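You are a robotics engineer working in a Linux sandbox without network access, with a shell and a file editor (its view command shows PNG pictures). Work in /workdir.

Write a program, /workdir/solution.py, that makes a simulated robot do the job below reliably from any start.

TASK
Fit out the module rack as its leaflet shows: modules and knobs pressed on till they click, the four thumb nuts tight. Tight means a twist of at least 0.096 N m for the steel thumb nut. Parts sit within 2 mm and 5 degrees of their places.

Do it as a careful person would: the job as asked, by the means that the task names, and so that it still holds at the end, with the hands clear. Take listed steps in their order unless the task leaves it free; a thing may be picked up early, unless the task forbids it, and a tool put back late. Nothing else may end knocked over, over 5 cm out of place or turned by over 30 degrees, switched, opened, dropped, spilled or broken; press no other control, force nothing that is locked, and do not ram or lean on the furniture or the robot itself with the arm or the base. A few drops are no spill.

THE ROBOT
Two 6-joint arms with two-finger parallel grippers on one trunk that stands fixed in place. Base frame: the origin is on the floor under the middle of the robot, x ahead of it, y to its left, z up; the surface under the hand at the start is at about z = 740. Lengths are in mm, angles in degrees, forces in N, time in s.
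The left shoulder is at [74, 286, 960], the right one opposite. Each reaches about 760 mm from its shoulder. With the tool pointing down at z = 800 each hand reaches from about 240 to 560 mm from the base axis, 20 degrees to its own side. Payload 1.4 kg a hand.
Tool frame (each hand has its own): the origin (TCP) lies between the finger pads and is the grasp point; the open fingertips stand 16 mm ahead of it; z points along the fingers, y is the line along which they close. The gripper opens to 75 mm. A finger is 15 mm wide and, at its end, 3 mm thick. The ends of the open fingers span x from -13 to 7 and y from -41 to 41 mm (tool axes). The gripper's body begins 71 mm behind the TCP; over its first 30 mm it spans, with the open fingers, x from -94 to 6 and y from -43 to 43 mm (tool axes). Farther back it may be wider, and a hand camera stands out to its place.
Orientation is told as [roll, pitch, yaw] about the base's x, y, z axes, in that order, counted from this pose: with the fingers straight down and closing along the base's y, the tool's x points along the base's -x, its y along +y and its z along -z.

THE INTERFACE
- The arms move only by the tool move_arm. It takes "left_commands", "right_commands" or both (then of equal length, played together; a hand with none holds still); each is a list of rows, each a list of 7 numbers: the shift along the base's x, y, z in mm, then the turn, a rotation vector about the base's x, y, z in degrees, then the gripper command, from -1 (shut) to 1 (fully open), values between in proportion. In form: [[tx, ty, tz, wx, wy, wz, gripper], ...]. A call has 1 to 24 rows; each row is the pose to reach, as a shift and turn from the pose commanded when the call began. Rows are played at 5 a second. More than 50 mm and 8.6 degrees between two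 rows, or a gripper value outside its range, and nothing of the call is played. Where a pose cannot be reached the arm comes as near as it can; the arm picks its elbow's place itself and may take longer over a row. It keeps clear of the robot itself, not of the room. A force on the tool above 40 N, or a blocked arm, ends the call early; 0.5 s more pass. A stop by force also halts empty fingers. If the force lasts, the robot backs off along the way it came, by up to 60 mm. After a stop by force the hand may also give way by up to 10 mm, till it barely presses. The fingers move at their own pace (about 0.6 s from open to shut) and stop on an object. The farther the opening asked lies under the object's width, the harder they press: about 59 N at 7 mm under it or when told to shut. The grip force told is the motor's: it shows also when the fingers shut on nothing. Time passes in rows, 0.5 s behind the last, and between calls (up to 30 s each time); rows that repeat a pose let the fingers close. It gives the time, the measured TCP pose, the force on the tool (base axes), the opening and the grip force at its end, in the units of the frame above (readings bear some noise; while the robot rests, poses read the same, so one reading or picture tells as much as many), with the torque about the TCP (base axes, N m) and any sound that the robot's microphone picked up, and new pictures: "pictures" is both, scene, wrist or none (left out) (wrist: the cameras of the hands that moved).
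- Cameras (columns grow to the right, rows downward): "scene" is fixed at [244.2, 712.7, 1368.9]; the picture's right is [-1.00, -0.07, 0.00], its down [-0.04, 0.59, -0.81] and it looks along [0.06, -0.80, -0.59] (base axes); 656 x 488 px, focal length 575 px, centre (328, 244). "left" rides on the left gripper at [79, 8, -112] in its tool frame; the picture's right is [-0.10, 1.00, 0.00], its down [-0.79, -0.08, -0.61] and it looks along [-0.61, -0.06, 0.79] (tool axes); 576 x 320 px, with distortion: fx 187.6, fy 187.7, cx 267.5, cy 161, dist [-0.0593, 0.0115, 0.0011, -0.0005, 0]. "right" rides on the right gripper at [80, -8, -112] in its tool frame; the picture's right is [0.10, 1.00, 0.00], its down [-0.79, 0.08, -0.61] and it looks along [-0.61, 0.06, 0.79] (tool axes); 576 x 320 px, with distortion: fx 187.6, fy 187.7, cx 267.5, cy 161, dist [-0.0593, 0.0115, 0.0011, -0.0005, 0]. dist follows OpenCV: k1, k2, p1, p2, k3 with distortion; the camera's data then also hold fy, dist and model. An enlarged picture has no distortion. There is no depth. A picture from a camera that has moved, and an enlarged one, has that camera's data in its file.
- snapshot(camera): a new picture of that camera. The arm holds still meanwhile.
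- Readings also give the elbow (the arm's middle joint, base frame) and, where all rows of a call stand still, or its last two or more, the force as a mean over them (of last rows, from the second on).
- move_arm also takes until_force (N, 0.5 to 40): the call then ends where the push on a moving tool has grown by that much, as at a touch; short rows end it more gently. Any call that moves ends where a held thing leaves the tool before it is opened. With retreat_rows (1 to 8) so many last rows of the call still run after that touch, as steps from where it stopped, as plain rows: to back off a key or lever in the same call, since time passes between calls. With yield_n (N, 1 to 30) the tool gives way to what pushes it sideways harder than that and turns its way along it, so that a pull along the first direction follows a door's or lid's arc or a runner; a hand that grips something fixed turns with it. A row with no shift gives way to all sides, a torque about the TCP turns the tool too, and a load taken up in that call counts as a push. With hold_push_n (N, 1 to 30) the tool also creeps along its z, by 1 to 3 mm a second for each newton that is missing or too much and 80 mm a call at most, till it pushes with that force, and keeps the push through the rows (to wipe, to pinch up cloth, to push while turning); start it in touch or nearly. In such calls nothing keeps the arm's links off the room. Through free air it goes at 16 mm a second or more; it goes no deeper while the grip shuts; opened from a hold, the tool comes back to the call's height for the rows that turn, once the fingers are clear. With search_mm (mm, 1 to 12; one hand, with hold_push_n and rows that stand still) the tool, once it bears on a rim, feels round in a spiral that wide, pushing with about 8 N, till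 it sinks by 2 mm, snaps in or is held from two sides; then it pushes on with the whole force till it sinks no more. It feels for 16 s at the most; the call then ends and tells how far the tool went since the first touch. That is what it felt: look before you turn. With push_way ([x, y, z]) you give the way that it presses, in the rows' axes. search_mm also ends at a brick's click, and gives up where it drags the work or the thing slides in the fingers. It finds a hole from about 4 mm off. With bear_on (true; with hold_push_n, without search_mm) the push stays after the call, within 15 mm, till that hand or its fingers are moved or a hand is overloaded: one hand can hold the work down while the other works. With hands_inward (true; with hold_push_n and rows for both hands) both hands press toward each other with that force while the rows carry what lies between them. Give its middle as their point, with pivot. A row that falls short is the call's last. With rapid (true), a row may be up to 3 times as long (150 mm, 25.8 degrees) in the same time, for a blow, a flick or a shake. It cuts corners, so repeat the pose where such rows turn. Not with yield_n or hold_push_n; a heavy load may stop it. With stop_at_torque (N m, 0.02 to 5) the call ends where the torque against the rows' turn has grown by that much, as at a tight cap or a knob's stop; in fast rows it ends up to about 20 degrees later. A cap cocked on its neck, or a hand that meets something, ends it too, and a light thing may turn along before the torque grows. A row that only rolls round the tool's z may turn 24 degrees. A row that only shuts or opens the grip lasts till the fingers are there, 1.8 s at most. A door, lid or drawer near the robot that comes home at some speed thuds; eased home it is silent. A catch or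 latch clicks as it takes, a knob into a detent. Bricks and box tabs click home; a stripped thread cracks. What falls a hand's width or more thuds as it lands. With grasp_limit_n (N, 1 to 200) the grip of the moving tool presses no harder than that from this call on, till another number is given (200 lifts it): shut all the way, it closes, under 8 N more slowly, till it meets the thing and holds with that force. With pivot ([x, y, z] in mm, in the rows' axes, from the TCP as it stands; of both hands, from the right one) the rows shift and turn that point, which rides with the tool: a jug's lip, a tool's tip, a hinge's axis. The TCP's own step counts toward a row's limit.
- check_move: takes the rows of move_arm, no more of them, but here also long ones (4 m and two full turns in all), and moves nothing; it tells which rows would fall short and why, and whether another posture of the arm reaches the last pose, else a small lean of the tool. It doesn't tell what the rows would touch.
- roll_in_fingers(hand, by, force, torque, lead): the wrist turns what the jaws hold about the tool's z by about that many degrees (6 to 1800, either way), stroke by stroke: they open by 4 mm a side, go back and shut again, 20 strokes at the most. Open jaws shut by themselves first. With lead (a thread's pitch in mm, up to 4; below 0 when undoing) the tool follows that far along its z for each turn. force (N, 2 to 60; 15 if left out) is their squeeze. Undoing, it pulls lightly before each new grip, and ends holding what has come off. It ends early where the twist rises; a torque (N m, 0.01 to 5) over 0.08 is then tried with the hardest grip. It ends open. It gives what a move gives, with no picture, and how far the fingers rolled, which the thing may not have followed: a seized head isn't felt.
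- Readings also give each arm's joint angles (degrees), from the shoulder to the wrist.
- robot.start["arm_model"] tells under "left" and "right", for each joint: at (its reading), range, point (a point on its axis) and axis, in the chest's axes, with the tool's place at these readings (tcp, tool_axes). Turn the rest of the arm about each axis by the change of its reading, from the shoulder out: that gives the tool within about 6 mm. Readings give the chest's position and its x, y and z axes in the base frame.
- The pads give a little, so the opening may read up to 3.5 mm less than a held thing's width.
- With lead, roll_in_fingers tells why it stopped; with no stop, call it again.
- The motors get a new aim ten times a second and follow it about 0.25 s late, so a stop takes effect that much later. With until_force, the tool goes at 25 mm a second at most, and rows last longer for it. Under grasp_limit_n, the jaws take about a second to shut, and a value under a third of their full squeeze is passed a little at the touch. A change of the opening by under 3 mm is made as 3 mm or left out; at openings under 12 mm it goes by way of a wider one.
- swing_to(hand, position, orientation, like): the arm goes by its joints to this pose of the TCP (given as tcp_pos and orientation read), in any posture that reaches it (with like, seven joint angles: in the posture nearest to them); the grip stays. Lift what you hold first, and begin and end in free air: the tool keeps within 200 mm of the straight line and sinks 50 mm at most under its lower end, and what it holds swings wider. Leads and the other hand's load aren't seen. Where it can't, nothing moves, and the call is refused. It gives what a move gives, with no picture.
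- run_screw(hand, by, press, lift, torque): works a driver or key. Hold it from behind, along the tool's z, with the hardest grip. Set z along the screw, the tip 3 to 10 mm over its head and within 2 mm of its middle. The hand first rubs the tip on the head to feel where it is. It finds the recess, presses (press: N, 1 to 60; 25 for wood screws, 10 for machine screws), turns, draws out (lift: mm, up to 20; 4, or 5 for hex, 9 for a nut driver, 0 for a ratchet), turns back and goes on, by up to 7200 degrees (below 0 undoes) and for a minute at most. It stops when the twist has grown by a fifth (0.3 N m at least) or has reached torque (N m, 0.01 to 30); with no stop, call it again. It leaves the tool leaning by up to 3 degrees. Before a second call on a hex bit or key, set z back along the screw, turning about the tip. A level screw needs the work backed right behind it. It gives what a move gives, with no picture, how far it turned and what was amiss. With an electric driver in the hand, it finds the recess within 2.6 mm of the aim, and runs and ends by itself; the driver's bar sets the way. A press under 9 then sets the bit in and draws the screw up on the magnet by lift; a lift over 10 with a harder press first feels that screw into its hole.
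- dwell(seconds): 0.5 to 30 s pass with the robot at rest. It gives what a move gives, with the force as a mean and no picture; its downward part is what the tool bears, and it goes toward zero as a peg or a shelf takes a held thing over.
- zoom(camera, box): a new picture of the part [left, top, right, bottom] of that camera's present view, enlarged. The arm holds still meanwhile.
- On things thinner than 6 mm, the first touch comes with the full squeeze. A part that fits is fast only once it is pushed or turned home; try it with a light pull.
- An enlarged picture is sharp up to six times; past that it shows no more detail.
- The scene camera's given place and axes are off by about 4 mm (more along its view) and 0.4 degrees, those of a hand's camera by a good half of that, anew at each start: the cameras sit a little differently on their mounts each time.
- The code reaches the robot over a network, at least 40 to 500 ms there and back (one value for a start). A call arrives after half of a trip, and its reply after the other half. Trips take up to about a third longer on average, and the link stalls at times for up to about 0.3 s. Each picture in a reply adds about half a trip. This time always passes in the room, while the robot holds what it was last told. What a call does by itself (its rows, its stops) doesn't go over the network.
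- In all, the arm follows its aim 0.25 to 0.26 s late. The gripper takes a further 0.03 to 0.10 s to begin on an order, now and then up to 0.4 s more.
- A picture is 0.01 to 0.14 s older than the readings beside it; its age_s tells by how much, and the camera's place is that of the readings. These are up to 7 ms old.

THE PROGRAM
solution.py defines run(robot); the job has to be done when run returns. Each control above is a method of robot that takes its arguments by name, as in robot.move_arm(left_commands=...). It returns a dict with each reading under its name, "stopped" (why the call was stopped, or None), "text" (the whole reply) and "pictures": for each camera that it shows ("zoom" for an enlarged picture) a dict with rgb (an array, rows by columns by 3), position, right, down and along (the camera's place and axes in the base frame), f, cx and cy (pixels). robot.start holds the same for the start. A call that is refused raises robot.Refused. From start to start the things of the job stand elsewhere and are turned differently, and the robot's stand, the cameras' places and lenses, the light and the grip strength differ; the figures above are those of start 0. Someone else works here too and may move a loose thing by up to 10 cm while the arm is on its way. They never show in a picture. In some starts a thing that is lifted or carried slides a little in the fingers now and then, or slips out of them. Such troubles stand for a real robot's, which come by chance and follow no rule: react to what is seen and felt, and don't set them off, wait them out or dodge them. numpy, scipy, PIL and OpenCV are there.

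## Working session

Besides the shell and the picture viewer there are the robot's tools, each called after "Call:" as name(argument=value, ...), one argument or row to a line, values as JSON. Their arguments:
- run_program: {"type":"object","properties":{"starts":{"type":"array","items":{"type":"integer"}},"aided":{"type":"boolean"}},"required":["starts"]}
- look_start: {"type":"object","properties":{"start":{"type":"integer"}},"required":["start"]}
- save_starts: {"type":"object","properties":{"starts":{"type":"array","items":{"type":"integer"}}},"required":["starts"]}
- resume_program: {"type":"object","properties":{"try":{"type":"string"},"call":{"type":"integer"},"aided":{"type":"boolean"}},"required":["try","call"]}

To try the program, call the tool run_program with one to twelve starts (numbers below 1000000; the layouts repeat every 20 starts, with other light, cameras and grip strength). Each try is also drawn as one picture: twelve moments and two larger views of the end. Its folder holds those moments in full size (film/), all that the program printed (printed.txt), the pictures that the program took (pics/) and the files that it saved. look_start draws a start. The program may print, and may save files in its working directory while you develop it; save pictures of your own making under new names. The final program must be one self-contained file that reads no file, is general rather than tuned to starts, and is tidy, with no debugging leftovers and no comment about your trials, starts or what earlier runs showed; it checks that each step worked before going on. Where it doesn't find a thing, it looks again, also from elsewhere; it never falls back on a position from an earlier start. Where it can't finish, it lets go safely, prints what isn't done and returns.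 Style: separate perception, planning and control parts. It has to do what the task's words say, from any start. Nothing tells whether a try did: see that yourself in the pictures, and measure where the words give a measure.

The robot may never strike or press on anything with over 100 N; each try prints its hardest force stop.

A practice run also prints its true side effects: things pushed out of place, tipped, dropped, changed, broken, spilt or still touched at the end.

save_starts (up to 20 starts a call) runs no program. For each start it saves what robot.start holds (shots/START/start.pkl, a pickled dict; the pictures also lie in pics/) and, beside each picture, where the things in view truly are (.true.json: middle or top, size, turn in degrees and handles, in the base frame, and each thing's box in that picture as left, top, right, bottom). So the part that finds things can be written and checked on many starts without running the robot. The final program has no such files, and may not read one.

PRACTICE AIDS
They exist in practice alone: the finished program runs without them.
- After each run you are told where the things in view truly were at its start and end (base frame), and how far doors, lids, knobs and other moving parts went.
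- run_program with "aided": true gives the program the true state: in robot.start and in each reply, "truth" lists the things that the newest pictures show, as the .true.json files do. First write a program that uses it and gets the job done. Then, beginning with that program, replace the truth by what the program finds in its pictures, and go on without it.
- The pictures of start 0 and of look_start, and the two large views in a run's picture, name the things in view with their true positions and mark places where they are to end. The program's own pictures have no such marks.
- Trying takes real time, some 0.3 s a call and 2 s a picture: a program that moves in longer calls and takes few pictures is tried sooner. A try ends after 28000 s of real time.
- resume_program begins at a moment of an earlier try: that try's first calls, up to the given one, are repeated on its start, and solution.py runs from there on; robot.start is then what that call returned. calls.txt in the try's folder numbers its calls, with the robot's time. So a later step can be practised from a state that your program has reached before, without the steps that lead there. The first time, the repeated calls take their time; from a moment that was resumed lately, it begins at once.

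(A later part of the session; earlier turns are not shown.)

```bash
cd /workdir; cat src/p3_world.py; cat tmp/tq.py
```

```text
# ======================================================================================================
# Perception: where the hands and the things truly are
# ======================================================================================================

POOR_MATCH = 0.3        # with fewer of its edges found, a thing is not where it is thought to be


def spread(shift, turn, about=np.zeros(3)):
    """The covariance of a twist from deviations in mm and degrees, the turn being about a given point."""
    M = lever(-np.asarray(about, float))
    return M @ np.diag(np.r_[np.broadcast_to(shift, 3), np.broadcast_to(turn, 3) * DEG] ** 2) @ M.T


def both_axes(R):
    return np.kron(np.eye(2), R)


class Thing:
    """A rigid thing. Its pose is kept relative to its parent: another thing, a hand's name, or None for the room."""

    def __init__(self, kind, colour, shape):
        self.kind, self.colour, self.shape = kind, colour, shape
        self.parent, self.local = None, None
        self.slot = None                # its place in the covariance
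        self.sure = False               # whether it has been looked at closely where it lies
        self.score = 0.0                # how well it matched when it was found
        self.doubts = 0                 # in how many pictures on end it has not matched
        self.last_place = None
        self.fitted = False
        self.misses = []                # tool axes with which it could not be picked up

    @property
    def found(self):
        return self.local is not None

    @property
    def loose(self):
        return self.found and self.parent is None

    @property
    def round(self):
        return self.kind in RADIUS

    def __str__(self):
        noun = {"large": "large knob", "small": "small knob", "nut": "thumb nut"}.get(self.kind, self.kind)
        return f"{self.colour} {noun}" if self.colour else noun


class ArmErrors:
    """How a hand's true pose departs from what its motors read."""

    OFFSET, STAND, FLEX, PLAY, SLACK, MOUNT = (slice(k, k + 6) for k in range(0, 36, 6))
    COUNT = 36
    PRIOR = np.r_[np.array([2, 1, 1, 3, 3, 3]) * DEG, 7, 7, 7, np.full(3, 1.5 * DEG),
                  np.array([0, 0.04, 0.06, 0.25, 0.4, 0]) * DEG, np.array([0.1, 0.05, 0.05, 0.1, 0.1, 0.1]) * DEG,
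                  np.full(3, 0.6), np.full(3, 0.15 * DEG), np.full(3, 3.0), np.full(3, 0.25 * DEG)]
    STAND_CENTRE = np.array([400.0, 0.0, 850.0])
    MASSES = np.array([1.2, 1.0, 0.5, 0.4, 0.7])

    def __init__(self, hand):
        self.hand = hand
        self.values = np.zeros(self.COUNT)
        self.values[self.FLEX] = np.array([0, 0.05, 0.1, 0.55, 0.8, 0]) * DEG
        self.values[self.PLAY] = -np.array([0.18, 0.05, 0.05, 0.05, 0.05, 0.05]) * DEG

    def weight_torques(self, q):
        points, axes, T = joint_frames(self.hand, q)
        lumps = np.vstack([(points[1:4] + points[2:5]) / 2, points[4], carry(T, [-40, 0, -90])])
        torques = np.einsum("jlc,jc->jl", np.cross(lumps - points[:, None], -EZ), axes) * self.MASSES * 9.81e-3
        return np.triu(torques, -1).sum(1)

    def bend(self, q, sense):
        return self.values[self.OFFSET] + self.values[self.FLEX] * self.weight_torques(q) + self.values[self.PLAY] * sense

    def stand(self):
        return nudged(pose(self.STAND_CENTRE), self.values[self.STAND]) @ pose(-self.STAND_CENTRE)

    def tool(self, q, sense):
        """The true pose of the tool when the motors read q and last turned in the given senses."""
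        return nudged(self.stand() @ forward(self.hand, q + self.bend(q, sense)), self.values[self.SLACK])

    def rate(self, q, sense):
        """The twist of the tool for a change in each of the values."""
        J = both_axes(self.stand()[:3, :3]) @ jacobian(self.hand, q + self.bend(q, sense))
        return np.hstack([J, lever(self.tool(q, sense)[:3, 3] - self.STAND_CENTRE), J * self.weight_torques(q),
                          J * sense, np.eye(6), np.zeros((6, 6))])

    def rough_joints(self, T):
        """The readings at which the tool has these true poses, to within a degree; for stacks of poses."""
        return joints_for(self.hand, inverse(self.stand()) @ T) - self.values[self.OFFSET]

    def joints(self, T, sense=0.0):
        """The readings at which the tool has this true pose; NaN out of reach."""
        true = joints_for(self.hand, inverse(self.stand()) @ nudged(T, -self.values[self.SLACK]))
        return true - self.bend(true - self.values[self.OFFSET], sense)


class World:
    """One Kalman filter over the errors of both arms and the poses of all things, fed by edges in pictures."""

    def __init__(self, mounts):
        self.mounts = mounts
        self.site = None                # the pose in which the rack stands when the work begins
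        self.errors = {hand: ArmErrors(hand) for hand in HANDS}
        self.arm_slot = {hand: slice(k * ArmErrors.COUNT, (k + 1) * ArmErrors.COUNT) for k, hand in enumerate(HANDS)}
        self.joints, self.sense = {}, {hand: np.zeros(6) for hand in HANDS}
        self.rack, self.board = Thing("rack", None, rack_shape()), Thing("board", None, board_shape())
        self.modules = {colour: Thing("module", colour, module_shape(colour)) for colour in COLOURS}
        self.knobs = [Thing(size, colour, knob_shape(size, colour)) for size in SHAFT_X for colour in COLOURS]
        self.nuts = [Thing("nut", None, nut_shape()) for _ in COLOURS]
        self.parts = [*self.modules.values(), *self.nuts, *self.knobs]
        self.things = [self.rack, self.board, *self.parts]
        for k, thing in enumerate(self.things):
            thing.slot = slice(2 * ArmErrors.COUNT + 6 * k, 2 * ArmErrors.COUNT + 6 * k + 6)
        self.P = np.diag(np.r_[ArmErrors.PRIOR, ArmErrors.PRIOR, np.zeros(6 * len(self.things))] ** 2)

    def pose(self, item):
        """The true pose of a thing or of a hand's tool."""
        if item is None:
            return np.eye(4)
        if item in HANDS:
            return self.errors[item].tool(self.joints[item], self.sense[item])
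        return self.pose(item.parent) @ item.local

    def middle(self, thing):
        return carry(self.pose(thing), thing.shape.middle)

    def held(self, hand):
        return next((thing for thing in self.parts if thing.parent == hand), None)

    def camera(self, hand):
        return self.pose(hand) @ self.mount(hand)

    def mount(self, hand):
        return nudged(self.mounts[hand], self.errors[hand].values[ArmErrors.MOUNT])

    def solids(self, but=()):
        return [(thing.shape, self.pose(thing)) for thing in self.things if thing.found and thing not in but]

    def rate(self, item):
        """The twist of a thing or a tool, in the room's axes, for a change in each of the filter's values."""
        rate = np.zeros((6, len(self.P)))
        if item in HANDS:
            rate[:, self.arm_slot[item]] = self.errors[item].rate(self.joints[item], self.sense[item])
        elif item is not None:
            R = self.pose(item.parent)[:3, :3]
            rate = lever(R @ item.local[:3, 3]) @ self.rate(item.parent)
            rate[:, item.slot] = both_axes(R)
        return rate

    def relative_rate(self, thing, base):
        return self.rate(thing) - lever((self.pose(thing) - self.pose(base))[:3, 3]) @ self.rate(base)

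    def camera_rate(self, hand):
        R = self.pose(hand)[:3, :3]
        rate = lever(R @ self.mount(hand)[:3, 3]) @ self.rate(hand)
        rate[:, self.arm_slot[hand]][:, ArmErrors.MOUNT] = both_axes(R)
        return rate

    def put(self, thing, local, covariance, parent=None):
        """Starts the estimate of a thing afresh."""
        thing.parent, thing.local, thing.doubts = parent, local, 0
        self.P[thing.slot, :] = self.P[:, thing.slot] = 0
        self.P[thing.slot, thing.slot] = covariance

    def hand_over(self, thing, parent):
        """Keeps a thing's pose relative to another parent from now on."""
        T, base = self.pose(thing), self.pose(parent)
        change = np.eye(len(self.P))
        change[thing.slot] = both_axes(base[:3, :3].T) @ self.relative_rate(thing, parent)
        self.P = change @ self.P @ change.T
        thing.parent, thing.local = parent, inverse(base) @ T

    def forget(self, thing):
        thing.last_place = self.middle(thing) if thing.found else thing.last_place
        self.put(thing, None, 0.0)
        thing.sure, thing.fitted, thing.score = False, False, 0.0

    def loosen(self, thing, shift, turn):
        """Allows for a move of a thing, of so many mm and degrees along and about the room's axes."""
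        T, axes = self.pose(thing), both_axes(self.pose(thing.parent)[:3, :3])
        self.P[thing.slot, thing.slot] += axes.T @ spread(shift, turn, T[:3, :3] @ thing.shape.middle) @ axes

    def doubt_arm(self, hand):
        self.P[self.arm_slot[hand], self.arm_slot[hand]] += np.diag((ArmErrors.PRIOR / 3) ** 2)

    def felt(self, thing, base, gap):
        """Takes in that a thing touched another when it was thought to be gap above it."""
        row = self.relative_rate(thing, base)[2]
        gain = self.P @ row / (row @ self.P @ row + 0.35 ** 2)
        self.apply(-gain * gap)
        self.P -= np.outer(gain, row @ self.P)

    def anchor(self, thing):
        """Takes a thing's pose as exact, so that the frame of all estimates stops drifting."""
        shared = self.P[:, thing.slot]
        self.P = self.P - shared @ np.linalg.solve(shared[thing.slot], shared.T)

    def floor(self, point):
        """The height of the board or the table under a point."""
        over = np.abs(carry(inverse(self.pose(self.board)), point)[..., :2]) < BOARD_HALF
        return np.where(over.all(-1), BOARD_Z, TABLE_Z)

    def arm_moved(self, hand, q):
        """Notes a new reading. What the error model misses at one posture is forgotten on the way to the next."""
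        step = q - self.joints.get(hand, q)
        self.joints[hand] = q
        play = np.maximum(-self.errors[hand].values[ArmErrors.PLAY], 0.05 * DEG)
        self.sense[hand] = np.clip(self.sense[hand] + step / play, -1, 1)
        kept = np.exp(-np.linalg.norm(step) / (40 * DEG))
        rows = np.arange(len(self.P))[self.arm_slot[hand]][ArmErrors.SLACK]
        self.errors[hand].values[ArmErrors.SLACK] *= kept
        self.P[rows, :] *= kept
        self.P[:, rows] *= kept
        self.P[rows, rows] += (1 - kept ** 2) * ArmErrors.PRIOR[ArmErrors.SLACK] ** 2

    def apply(self, step):
        for hand in HANDS:
            self.errors[hand].values = self.errors[hand].values + step[self.arm_slot[hand]]
        for thing in self.things:
            if thing.found:
                thing.local = nudged(thing.local, step[thing.slot])

    def state(self):
        return [errors.values for errors in self.errors.values()], [thing.local for thing in self.things]

    def restore(self, state):
        for errors, values in zip(self.errors.values(), state[0]):
            errors.values = values
        for thing, local in zip(self.things, state[1]):
            thing.local = local

    def seen_at(self, hand, thing, seen, covariance):
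        """Takes in that a thing was seen at this pose in the axes of a hand's camera."""
        total = np.zeros(len(self.P))
        for _ in range(4):
            T, camera = self.pose(thing), self.camera(hand)
            G = self.rate(thing) - lever(T[:3, 3] - camera[:3, 3]) @ self.camera_rate(hand)
            gain = self.P @ G.T @ np.linalg.inv(G @ self.P @ G.T + covariance)
            step = gain @ (twist_to(T, camera @ seen) + G @ total) - total
            self.apply(step)
            total += step
        self.P -= gain @ G @ self.P

    def observe(self, picture, hand, opening):
        """Refines all estimates by a picture of a hand's camera. Returns how well each thing in view matched."""
        things, before = [thing for thing in self.things if thing.found], self.state()
        gripper = hand_shape(opening)
        P, scores = self.fit_edges(picture, hand, gripper, things, things)
        sound = [thing for thing in things if scores.get(thing, 1) > POOR_MATCH]
        if len(sound) < len(things):
            self.restore(before)
            P = self.fit_edges(picture, hand, gripper, things, sound)[0]
        self.P = (P + P.T) / 2
        picture.T, picture.hand = self.camera(hand), (gripper, self.pose(hand))
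        return scores

    def fit_edges(self, picture, hand, gripper, things, trusted):
        items, shapes = things + [hand], [thing.shape for thing in things] + [gripper]
        wanted = [k for k, item in enumerate(items) if item in trusted or item == hand]
        total, identity = np.zeros(len(self.P)), np.eye(len(self.P))

        def poses():
            picture.T = self.camera(hand)
            return [self.pose(item) for item in items]

        for first in (True, False):
            now, camera_rate = poses(), self.camera_rate(hand)
            edges = Edges(picture, list(zip(shapes, now)), wanted)
            G = np.array([self.rate(item) - lever(T[:3, 3] - picture.eye) @ camera_rate for item, T in zip(items, now)])
            for k in np.flatnonzero([shape.radius < 30 for shape in shapes]):
                ray = unit(now[k][:3, 3] - picture.eye)         # the size of a small thing tells too little of its range
                G[k, :3] -= np.outer(ray, ray @ G[k, :3])
            rows = np.einsum("ni,nij->nj", edges.compare(now, 1.0)[2], G[edges.owner])
            doubt = np.sqrt(np.maximum(((rows @ self.P) * rows).sum(1), 0))
            reach = np.clip(3 * doubt + 3, 3, 16 if first else 4)
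            edges.search(reach)
            noise = edges.noise()
            for share in np.linspace(1, 0, 7 if first else 3):
                sigma = 0.9 * (reach / 2) ** share
                miss, weight, _ = edges.compare(poses(), sigma)
                weight = weight / (noise * sigma / 0.9) ** 2
                gain = np.linalg.solve(identity + self.P @ (rows.T @ (rows * weight[:, None])), identity)
                step = gain @ (self.P @ (rows.T @ (weight * miss)) - total)
                self.apply(step)
                total += step
        weight = edges.compare(poses(), 1.0)[1]
        matched, due = (np.bincount(edges.owner, w, len(items)) for w in (weight * edges.trust, edges.trust))
        return gain @ self.P, {thing: matched[k] / due[k] for k, thing in enumerate(things) if due[k] >= 8}

COUNT=[0]
def prove(self):
    arm=self.arm; COUNT[0]+=1; full=self.on_seat
    def say(*a): log('TQ',*a,status(arm),'grip',arm.reply[arm.hand+'_grip_force'],'Mxyz',np.array(arm.reply[arm.hand+'_moment'])*100)
    def stop(t):
        self.height(); q0=arm.pose
        try: self.turn(0,3,grasp_limit_n=200,stop_at_torque=t); say('nostop',t); self.turn_back()
        except Setback as e:
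            say('stop',t,'after',twist_to(q0,arm.pose)[5]/DEG,e); arm.work_fingers(STROKE_OPENING); self.approach()
    def slip(g):
        self.height(); arm.work_fingers(STROKE_OPENING,1); arm.open_to(0); arm.send([arm.aim]*6,grasp_limit_n=g); say('shut',g)
        path=[arm.joints_at(T) for T in self.tools()]
        for k in range(0,len(path)-3,3):
            arm.follow([q for a,b in zip(path[k:k+3],path[k+1:k+4]) for q in np.linspace(a,b,4)[1:]],free=False); say(' slip',g,k,'lag',twist_to(arm.errors.tool(path[k+3],0.),arm.pose)[5]/DEG)
        self.turn_back()
    if COUNT[0]==1:
        for t in (.12,.17,.17,.25): stop(t)
        for g in (20,30,45): slip(g)
    elif COUNT[0]==2:
        stop(.17); stop(.17); slip(30); slip(200); slip(200); stop(.17); stop(.3); stop(.45)
    else: stop(.17); stop(.17)
    self.height(); self.nut.fitted=True
Tightening.prove=prove
```

```bash
cd /workdir; cat src/p4_find.py; cat tmp/dev.py
```

```text
# ======================================================================================================
# Perception: finding and recognising things
# ======================================================================================================

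class Cues:
    """Maps of how well each pixel of a picture suits an edge in each of eight directions, and each material."""

    def __init__(self, picture):
        self.picture, image = picture, picture.image
        gx, gy = (cv2.Sobel(image, cv2.CV_32F, *order, scale=0.25) for order in ((1, 0), (0, 1)))
        xx, xy, yy = (gx * gx).sum(2), (gx * gy).sum(2), (gy * gy).sum(2)
        steps = np.sqrt(np.abs(np.dstack([c * c * xx + 2 * c * s * xy + s * s * yy for c, s in
                                          ((np.cos(a), np.sin(a)) for a in np.arange(8) * np.pi / 8)])))
        along = (steps / (steps.max(2, keepdims=True) + 1e-6)) ** 4
        self.edge = cv2.GaussianBlur(along * edge_contrast(steps, image.mean(2, keepdims=True)), (0, 0), 0.7)
        self.odds = 0.1 + 0.9 * material_odds(image)

    def votes(self, shape, T, others, shifts):
        """The support for a shape at each of some shifts from a pose, and the most that it could have."""
        picture = self.picture
        edges = Edges(picture, [(shape, T), picture.hand, *others], [0], pitch=4)
        pixels = picture.project(edges.points([T]) + shifts[:, None])[0]
        heading = np.round(np.arctan2(edges.normal[:, 1], edges.normal[:, 0]) * 8 / np.pi).astype(int) % 8
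        support = picture.holds(pixels) * edges.trust
        for side, cue, channel in ((0, self.edge, heading), (-2, self.odds, edges.before), (2, self.odds, edges.after)):
            spot = np.clip(np.round(pixels + side * edges.normal).astype(int), 0, picture.size - 1)
            support = support * cue[spot[..., 1], spot[..., 0], channel]
        return support.sum(1), edges.trust.sum()


def level_shifts(span, step):
    steps = np.arange(-np.ceil(span / step), np.ceil(span / step) + 1) * step
    return np.array([(x, y, 0.0) for x in steps for y in steps])


def best_guesses(shape, poses, others, pictures, span, count):
    """Slides a shape from each of some poses over the level; returns the poses that the pictures support best."""
    grain = np.clip(shape.radius / 18, 0.9, 4.5)
    middles = np.array([carry(T, shape.middle) for T in poses])
    extent = np.linalg.norm(middles - middles.mean(0), axis=1).max() + shape.radius + 1.4 * span
    parts = [picture.around(middles.mean(0), extent, grain) for picture in pictures]
    cues, shifts, guesses = [Cues(part) for part in parts if part], level_shifts(span, 1.3 * grain), []
    for T in poses if cues else []:
        support, due = (sum(column) for column in zip(*(cue.votes(shape, T, others, shifts) for cue in cues)))
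        guesses.append((support.max() / (due + 15), shifted(T, shifts[support.argmax()])))
    return [T for _, T in sorted(guesses, key=lambda guess: -guess[0])[:count]]


class Fit:
    """A shape's pose, refined from a guess by its edges in some pictures, and how well these match."""

    CAMERA_SLOP = 0.8       # how far the pictures may disagree about a place

    def __init__(self, shape, guess, prior, others, pictures):
        self.shape, self.T = shape, guess
        stiffness = np.eye(6 + 3 * len(pictures)) / self.CAMERA_SLOP ** 2
        stiffness[:6, :6] = np.linalg.inv(prior)
        offsets, slop = np.zeros((len(pictures), 3)), np.clip(shape.radius / 7, 2.5, 10)
        for reach_mm in (slop, slop / 2.5):
            middle, views = carry(self.T, shape.middle), []
            for k, picture in enumerate(pictures):
                part = picture.around(middle, shape.radius + reach_mm, max(0.25, reach_mm / 8))
                if part:
                    reach = max(3, reach_mm * part.f / np.linalg.norm(middle - part.eye))
                    edges = Edges(part, [(shape, shifted(self.T, offsets[k])), part.hand, *others], [0], pitch=6)
                    views += [(k, edges.search(reach), reach, edges.noise())] if len(edges.pixels) else []
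            for share in np.linspace(1, 0, 5):
                H, pull = stiffness, stiffness @ np.r_[twist_to(self.T, guess), -offsets.ravel()]
                for k, edges, reach, noise in views:
                    sigma = 0.9 * (reach / 2) ** share
                    miss, weight, rate = edges.compare([shifted(self.T, offsets[k])], sigma)
                    weight = weight / (noise * sigma / 0.9) ** 2
                    rate = np.hstack([rate, np.kron(np.arange(len(pictures)) == k, rate[:, :3])])
                    H, pull = H + rate.T @ (rate * weight[:, None]), pull + rate.T @ (weight * miss)
                step = np.linalg.solve(H, pull)
                self.T, offsets = nudged(self.T, step[:6]), offsets + step[6:].reshape(-1, 3)
        self.covariance = np.linalg.inv(H)[:6, :6]
        matched = sum(edges.compare([shifted(self.T, offsets[k])], 0.9)[1] @ edges.trust for k, edges, _, _ in views)
        self.score = matched / (8 + sum(edges.trust.sum() for _, edges, _, _ in views))


def find_rack(world, picture, near=None):
    """The best fit of the rack, near a pose or anywhere, in a picture whose camera may be several degrees off."""
    shape = world.rack.shape
    if near is None:
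        poses = [pose((x, y, BOARD_Z), rots(2, yaw * DEG)) for x in range(360, 700, 90) for y in range(-225, 230, 90)
                 for yaw in range(-18, 19, 6)]
    else:
        poses = [near @ pose(shift, rots(2, yaw * DEG)) for shift in level_shifts(40, 40)[::2] for yaw in (-5, 0, 5)]
    fitted = [(thing.shape, thing.local) for thing in world.modules.values() if thing.parent is world.rack]
    fits = [Fit(shape, T, spread(20, 5), [(other, T @ local) for other, local in fitted], [picture])
            for T in best_guesses(shape, poses, [], [picture], 45 if near is None else 25, 6)]
    return max(fits, key=lambda fit: fit.score, default=None)


def find_held(world, thing, picture):
    """The best fit of a thing that may have slid down or swung between the fingers."""
    tool, T, others = world.pose(thing.parent), world.pose(thing), world.solids([thing])
    pads = carry(tool, GRIP_POINT)
    poses = [pose(pads - slide * EZ, rot(swing * DEG * tool[:3, 1])) @ shifted(T, -pads)
             for slide in (0, 2, 4, 6, 9, 12) for swing in (0, -5, 5, -12, 12, -22, 22)]
    fits = [Fit(thing.shape, guess, spread((1, 1, 2), 2, guess[:3, :3] @ thing.shape.middle), others, [picture])
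            for guess in best_guesses(thing.shape, poses, others, [picture], 1, 6)]
    return max(fits, key=lambda fit: fit.score - 0.2 * np.linalg.norm(twist_to(T, fit.T)[3:]), default=None)


LYING_MODULE = 88 * DEG
SEARCH_AREA = np.array([[-262.0, -365.0], [160.0, 385.0]])        # where parts can lie, in the frame of the site


def resting(shape, R, middle, floor):
    """The pose of a shape that is turned by R and rests on a level, with its middle over a point."""
    return pose((*(middle - R @ shape.middle)[:2], floor - (shape.skin @ R[2]).min()), R)


def likely_poses(world, thing, place):
    """The poses in which a thing may rest at a place, by kind of rest, each kind with its spread."""
    floors = np.unique(world.floor(place + level_shifts(17, 17)))

    def poses(turns, yaws):
        return [resting(thing.shape, rots(2, yaw) @ R, place, floor) for floor in levels for R in turns
                for yaw in np.linspace(0, 2 * np.pi, yaws, endpoint=False)]

    if thing.kind == "module":
        levels = [BOARD_Z]
        return [(poses([np.eye(3)], 36), spread((8, 8, 0.3), (0.3, 0.3, 8))),
                (poses(rots(0, [LYING_MODULE, -LYING_MODULE]), 36), spread((8, 8, 1.5), (2, 2, 8), 30 * EZ))]
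    levels, flat = floors, spread((3, 3, 0.3), (0.5, 0.5, 15))
    kinds = [(poses([np.eye(3)], 1), flat), (poses([rots(0, np.pi)], 1), flat), (poses([rots(0, np.pi / 2)], 16), flat)]
    if len(floors) > 1:
        levels = [TABLE_Z]
        kinds.append((poses(rots(0, np.array([35, 145]) * DEG), 4), spread((3, 3, 1.5), 8)))
    return kinds


def best_views(pictures, place, others, count):
    """The pictures that show a place best, from directions as different as there are."""
    rated = []
    for picture in pictures:
        pixel, depth = picture.project(place)
        ray = place - picture.eye
        hidden = cast(picture.eye, unit(ray + level_shifts(5, 5)), [picture.hand, (STAND, np.eye(4)), *others])[0] < np.linalg.norm(ray) - 25
        if depth > 0 and picture.holds(pixel, 10) and hidden.mean() < 0.5:
            rated.append([min(picture.f / depth, 2.5) * (1 - hidden.mean()), picture, ray])
    chosen = []
    while rated and len(chosen) < count:
        _, picture, ray = rated.pop(int(np.argmax([entry[0] for entry in rated])))
        chosen.append(picture)
        for entry in rated:
            entry[0] *= min(1.0, 0.4 + angle_between(ray, entry[2]))
    return chosen


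def same_rest(thing, A, B):
    """Whether two poses of a thing are about the same; a round thing may be spun about its axis."""
    turn = np.linalg.norm(twist_to(A, B)[3:]) if thing.kind == "module" else angle_between(A[:3, 2], B[:3, 2])
    return turn < 25 * DEG and np.linalg.norm(carry(A, thing.shape.middle) - carry(B, thing.shape.middle)) < 12


def supported(world, shape, T):
    """Whether a thing in this pose rests on the level that lies under its middle."""
    return np.abs(world.floor(carry(T, shape.middle) + level_shifts(5, 5)) - carry(T, shape.skin)[:, 2].min()).min() < 5


class Verdict:
    """Which of some things lies at a place, and how: the best fit, and its lead over any other answer."""

    def __init__(self, world, things, place, pictures, span):
        others, fits = world.solids(but=things), []
        self.views = best_views(pictures, place, others, 3)
        for thing in things if self.views else []:
            for poses, prior in likely_poses(world, thing, place):
                guesses = best_guesses(thing.shape, poses, others, self.views, span, min(4, len(poses)))
                fits += [(Fit(thing.shape, T, prior, others, self.views), thing) for T in guesses]
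        fits = sorted((entry for entry in fits if supported(world, entry[0].shape, entry[0].T)), key=lambda entry: -entry[0].score)
        self.score = self.lead = 0.0
        if fits:
            self.fit, self.thing = fits[0]
            rivals = [fit.score for fit, thing in fits if thing is not self.thing or not same_rest(thing, fit.T, self.fit.T)]
            self.score = self.fit.score
            self.lead = self.score - max(rivals, default=0.0)
        self.merit = self.score + min(self.lead, 0.15)


def unexplained(world, picture):
    """For each pixel: the point that it shows a little over the floor, and whether no known thing is in the way."""
    step = 3
    pixels = np.stack(np.meshgrid(*(np.arange(1, n + 2, step) for n in picture.size)), -1)
    solids = [(world.board.shape, world.pose(world.board)), picture.hand, (STAND, np.eye(4)), *world.solids([world.board])]
    _, owner, _, material = cast(picture.eye, picture.rays(pixels.reshape(-1, 2)), solids)
    taken = ((owner > 0) | ((owner == 0) & (material == MATERIAL["any"]))).reshape(pixels.shape[:2]).astype(np.uint8)
    taken = cv2.dilate(np.kron(taken, np.ones((step, step), np.uint8)), np.ones((5, 5), np.uint8))
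    width, height = picture.size
    points = picture.on_level(np.stack(np.meshgrid(np.arange(width), np.arange(height)), -1), BOARD_Z + 5)
    on_site = carry(inverse(world.site), points)[..., :2]
    return points, (taken[:height, :width] == 0) & ((on_site > SEARCH_AREA[0]) & (on_site < SEARCH_AREA[1])).all(-1)


def pixel_areas(points):
    return np.linalg.norm(np.cross(np.gradient(points, axis=0), np.gradient(points, axis=1)), axis=2)


def module_spot(world, picture, colour):
    """The middle of the largest patch of a colour, if that is too large for a knob."""
    points, free = unexplained(world, picture)
    patch = free & (material_odds(cv2.blur(picture.image, (3, 3)))[..., MATERIAL[colour]] > 0.6)
    count, labels = cv2.connectedComponents(patch.astype(np.uint8))
    areas = np.bincount(labels.ravel(), (pixel_areas(points) * patch).ravel(), count)
    if areas.max() < 1500:
        return None
    return picture.on_level(np.argwhere(labels == areas.argmax()).mean(0)[::-1], BOARD_Z + 30)


def outline_strengths(image, free, grain):
    """How strong the edges round each pixel are in their weakest direction, and in their strongest."""
    gx, gy = (cv2.Sobel(np.log(image + 12), cv2.CV_32F, *order, scale=0.125) * free[..., None] for order in ((1, 0), (0, 1)))
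    steepness = np.sqrt((gx * gx + gy * gy).sum(2)) + 1e-6
    weight = np.clip(steepness - 0.02, 0, 0.08) / steepness ** 2 * 1000 / grain
    xx, xy, yy = (cv2.GaussianBlur(((a * b).sum(2) * weight).astype(np.float32), (0, 0), 8 / grain)
                  for a, b in ((gx, gx), (gx, gy), (gy, gy)))
    half_gap = np.hypot((xx - yy) / 2, xy)
    return (xx + yy) / 2 - half_gap, (xx + yy) / 2 + half_gap


def small_spots(world, picture):
    """Small patches that stand out from the floor round them: strength, place, and the colours that they have."""
    points, free = unexplained(world, picture)
    if not free.any():
        return []
    areas = pixel_areas(points)
    grain = np.sqrt(np.median(areas[free]))
    image = cv2.GaussianBlur(picture.image, (0, 0), 0.8)
    floor = cv2.medianBlur(np.clip(image, 0, 255).astype(np.uint8), 2 * int(np.clip(22 / grain, 8, 45)) + 1)
    odd = np.minimum(np.abs(np.log((image + 10) / (floor + 10.0))).max(2), 0.5) * free
    odd = cv2.GaussianBlur(odd.astype(np.float32), (0, 0), 4.5 / grain)
    peaks = (odd >= cv2.dilate(odd, np.ones((2 * int(9 / grain) + 1,) * 2, np.uint8))) & (odd > 0.09) & free
    (weakest, strongest), odds, spots = outline_strengths(image, free, grain), material_odds(image), []
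    ring = 21 * rots(2, np.arange(0, 360, 15) * DEG)[:, :, 0]
    for peak in map(tuple, np.argwhere(peaks & (weakest > 7))):
        around = np.abs(points - points[peak]).max(2) < 14
        near, surround = free & around, np.sort(picture.at(picture.project(points[peak] + ring)[0][None], odd)[0])[-4]
        colours = [colour for colour in COLOURS if areas[near] @ (odds[near, MATERIAL[colour]] > 0.55) > 12]
        strength = weakest[peak] ** 2 / strongest[peak] * (odd[peak] - 0.7 * surround) * (near.sum() / around.sum()) ** 4
        if strength > (0.15 if colours else 0.5):
            spots.append((strength, picture.on_level(peak[::-1], world.floor(points[peak]) + 7), colours))
    return spots


# ---- development harness ----
import pickle, time, traceback, builtins
np.set_printoptions(precision=1, suppress=True, linewidth=200)
D6 = np.array([1, 1, 1, 57.3, 57.3, 57.3])
SPY = []; JOB = []
def log(*a):
    with open('trace.txt', 'a') as f: builtins.print('[%d]' % (len(SPY[0].log) - 1), *[('%.2f' % x if isinstance(x, (float, np.floating)) else x) for x in a], file=f)
class Abort(BaseException): pass
LIMITS = dict(setbacks=8, clock=3000)
def print(*a):
    log('PRINT', *a); builtins.print('[%d]' % (len(SPY[0].log) - 1), *a); LIMITS['setbacks'] -= 1
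class Spy:
    def __init__(s, robot):
        s._r = robot; s.start = robot.start; s.Refused = robot.Refused; s.log = [('start', {}, s.strip(robot.start), None)]; SPY[:] = [s]; s.clock = 0
    def strip(s, r):
        d = {k: v for k, v in r.items() if k not in ('pictures', 'text')}
        d['pictures'] = {c: {k: v for k, v in p.items() if k != 'rgb'} for c, p in r.get('pictures', {}).items()}
        return d
    def __getattr__(s, name):
        def call(**kw):
            if LIMITS['setbacks'] < 0 or s.clock > LIMITS['clock']: raise Abort()
            r = getattr(s._r, name)(**kw); s.log.append((name, kw, s.strip(r), {})); s.clock = r.get('clock', s.clock)
            if name != 'zoom' and name != 'snapshot' and extras(r): log('    !', extras(r))
            return r
        return call
    def save(s): pickle.dump(s.log, open('log.pkl', 'wb'))
def extras(r):
    usual = ('tcp_pos','orientation','contact_force','moment','opening','grip_force','joint angles','elbow','chest','clock','text','truth','pictures','allow a turn','mean force')
    return {k: v for k, v in r.items() if v is not None and not any(u in k for u in usual)}
def status(arm):
    r = arm.reply; h = arm.hand
    return f"F{np.array(r[h+'_contact_force'])} Mz {r[h+'_moment'][2]} op {r[h+'_opening']}"
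def overlay(world, p, name):
    solids = world.solids() + [p.hand]; E = Edges(p, solids, range(len(solids))).search(3)
    im = np.ascontiguousarray(np.clip(p.image[:, :, ::-1] * 1.3, 0, 255).astype(np.uint8)); miss, w, _ = E.compare([T for _, T in solids], 1.0)
    for px, ww in zip(E.pixels, w): cv2.circle(im, tuple(int(v) for v in np.round(px * 16)), 14, (0, 255, 0) if ww > .4 else (255, 0, 255), -1, cv2.LINE_AA, 4)
    cv2.imwrite(name, im, [cv2.IMWRITE_JPEG_QUALITY, 85])
def short(t): return ''.join(w[0] for w in str(t).split()) if t.kind not in ('rack','board') else t.kind[0].upper()
def inrack(world, p): return carry(inverse(world.pose(world.rack)), p)
def tilt_of(T): return 'a%.0f' % (np.arccos(np.clip(T[2, 2], -1, 1)) / DEG)
def hpose(T): return 'yaw%.0f tilt%.0f roll%.0f' % (np.arctan2(-T[0, 1], T[1, 1]) / DEG, np.arcsin(-T[2, 0]) / DEG, np.arcsin(T[2, 1]) / DEG)
def dump(world):
    for t in world.parts:
        if t.found: log('PART', str(t).replace(' ', '_'), inrack(world, world.middle(t)), tilt_of(world.pose(t)), t.score, 'sure' * t.sure, 'fitted' * t.fitted)
def wrap(cls, name, after=None, before=None):
    old = getattr(cls, name) if cls else globals()[name]
    def new(*a, **k):
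        t0 = time.process_time(); m = before(*a, **k) if before else None
        r = old(*a, **k)
        if after: after(r, m, time.process_time() - t0, *a, **k)
        return r
    setattr(cls, name, new) if cls else globals().__setitem__(name, new)
def _saw(sc, m, cpu, w, picture, hand, opening):
    held = w.held(hand)
    log('    see', hand[0], 'f%.0f' % picture.f, 'cam', twist_to(m[0], picture.T) * D6, ' '.join(short(t) + '%.2f' % v for t, v in sc.items()), *(['held', twist_to(m[1], held.local) * D6] if held else []))
    overlay(w, picture, 'o%04d.jpg' % (len(SPY[0].log) - 1))
wrap(World, 'observe', _saw, lambda w, p, h, o: (w.camera(h), w.held(h).local if w.held(h) else None))
wrap(Verdict, '__init__', lambda r, m, cpu, v, w, things, place, pics, span: v.score and log('    verdict', inrack(w, place).round(), span, 'n%d' % len(v.views), v.thing, tilt_of(v.fit.T), v.score, v.lead))
wrap(None, 'find_rack', lambda r, m, cpu, w, p, near=None: log('  find_rack', near is not None, *([r.score, r.T[:3, 3]] if r else []), 'cpu', cpu))
wrap(None, 'find_held', lambda r, m, cpu, w, t, p: log('    find_held', *([r.score, twist_to(w.pose(t), r.T) * D6] if r else [])))
wrap(Scout, 'prepare', lambda r, m, cpu, s, scene: log('PREPARED', SPY[0].clock, 'cpu', cpu, s.world.site[:3, 3]))
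wrap(Scout, 'search', lambda r, m, cpu, s, wanted, *a: (log('SEARCHED', len(wanted), SPY[0].clock, 'cpu', cpu), len(wanted) > 4 and dump(s.world)))
wrap(Scout, 'examine', lambda r, m, cpu, s, t: log(' examined', t, *([inrack(s.world, s.world.middle(t)), tilt_of(s.world.pose(t)), t.score] if t.found else ['REFUTED', m])), lambda s, t: inrack(s.world, s.world.middle(t)))
def _plan(mv, m, cpu, p, *a):
    if mv is None: return log(' PLAN none', p.thing, 'cpu', cpu)
    log(' PLAN', p.thing, 'final' if mv.final else 'via', 'cost %.1f' % mv.cost, mv.grasp.hand, 'w%.0f/%.0f' % (mv.grasp.width, mv.grasp.opening), hpose(mv.grasp.tool), '->', inrack(p.world, mv.target[:3, 3]).round(), tilt_of(mv.target), hpose(mv.target @ inverse(mv.grasp.held)), 'cpu %.0f' % cpu)
wrap(Planner, 'next_move', _plan); wrap(Planner, 'aside', _plan)
wrap(None, 'plan_strokes', lambda r, m, cpu, *a: log(' STROKES', *([r[0], len(r[1]), hpose(r[1][0]), hpose(r[1][-1])] if r else [None])))
wrap(Arm, 'go', lambda r, m, cpu, arm, T, *a, **k: log('   go', twist_to(T, arm.pose) * D6))
wrap(Arm, 'dip', lambda r, m, cpu, arm, T, rise, depth: log('   dip', twist_to(T, arm.pose) * D6, *(['gap', MOUNT[0].gap()] if MOUNT else []), status(arm)))
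wrap(Arm, 'press', lambda r, m, cpu, arm, T, point, force, *a: log('   press', force, twist_to(T, arm.pose) * D6, *(['gap', MOUNT[0].gap()] if MOUNT else []), status(arm)))
wrap(Arm, 'work_fingers', lambda r, m, cpu, arm, *a: log('   fingers', status(arm), 'moved', (arm.pose - m)[:3, 3]), lambda arm, *a: arm.pose)
wrap(Arm, 'follow', lambda r, m, cpu, arm, path, wait=0, free=True, **k: k.get('rapid') and not free and log('   stroke', status(arm), 'lag', twist_to(arm.errors.tool(path[-1], 0.), arm.pose) * D6))
wrap(Finisher, 'height', lambda r, m, cpu, f, arm, t, *a: log('   height', r))
wrap(World, 'felt', lambda r, m, cpu, w, t, b, gap: log('   felt', gap))
MOUNT = []
wrap(Mounting, 'carry_out', lambda r, m, cpu, mo: (MOUNT.clear(), log(' MOUNTED', mo.thing, r, SPY[0].clock)), lambda mo: MOUNT.__setitem__(slice(None), [mo]))
wrap(Handler, 'pick', lambda r, m, cpu, h, t, g: log(' PICKED', t, twist_to(g.held, t.local) * D6, SPY[0].clock), lambda *a: MOUNT.clear())
wrap(Handler, 'set_down', lambda r, m, cpu, h, arm, t, T: log(' SET', t, SPY[0].clock), lambda *a: MOUNT.clear())
wrap(Job, 'fit', lambda r, m, cpu, j, *item: (log('FIT', *item, r, SPY[0].clock, 'cpu', cpu), SPY[0].save()))
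_run = run
def run(robot):
    spy = Spy(robot)
    try: _run(spy)
    except Abort: log('ABORT'); builtins.print('ABORT')
    except Exception: log(traceback.format_exc()); builtins.print(traceback.format_exc())
    finally: spy.save(); log('END', spy.clock, 'cpu', time.process_time())
```

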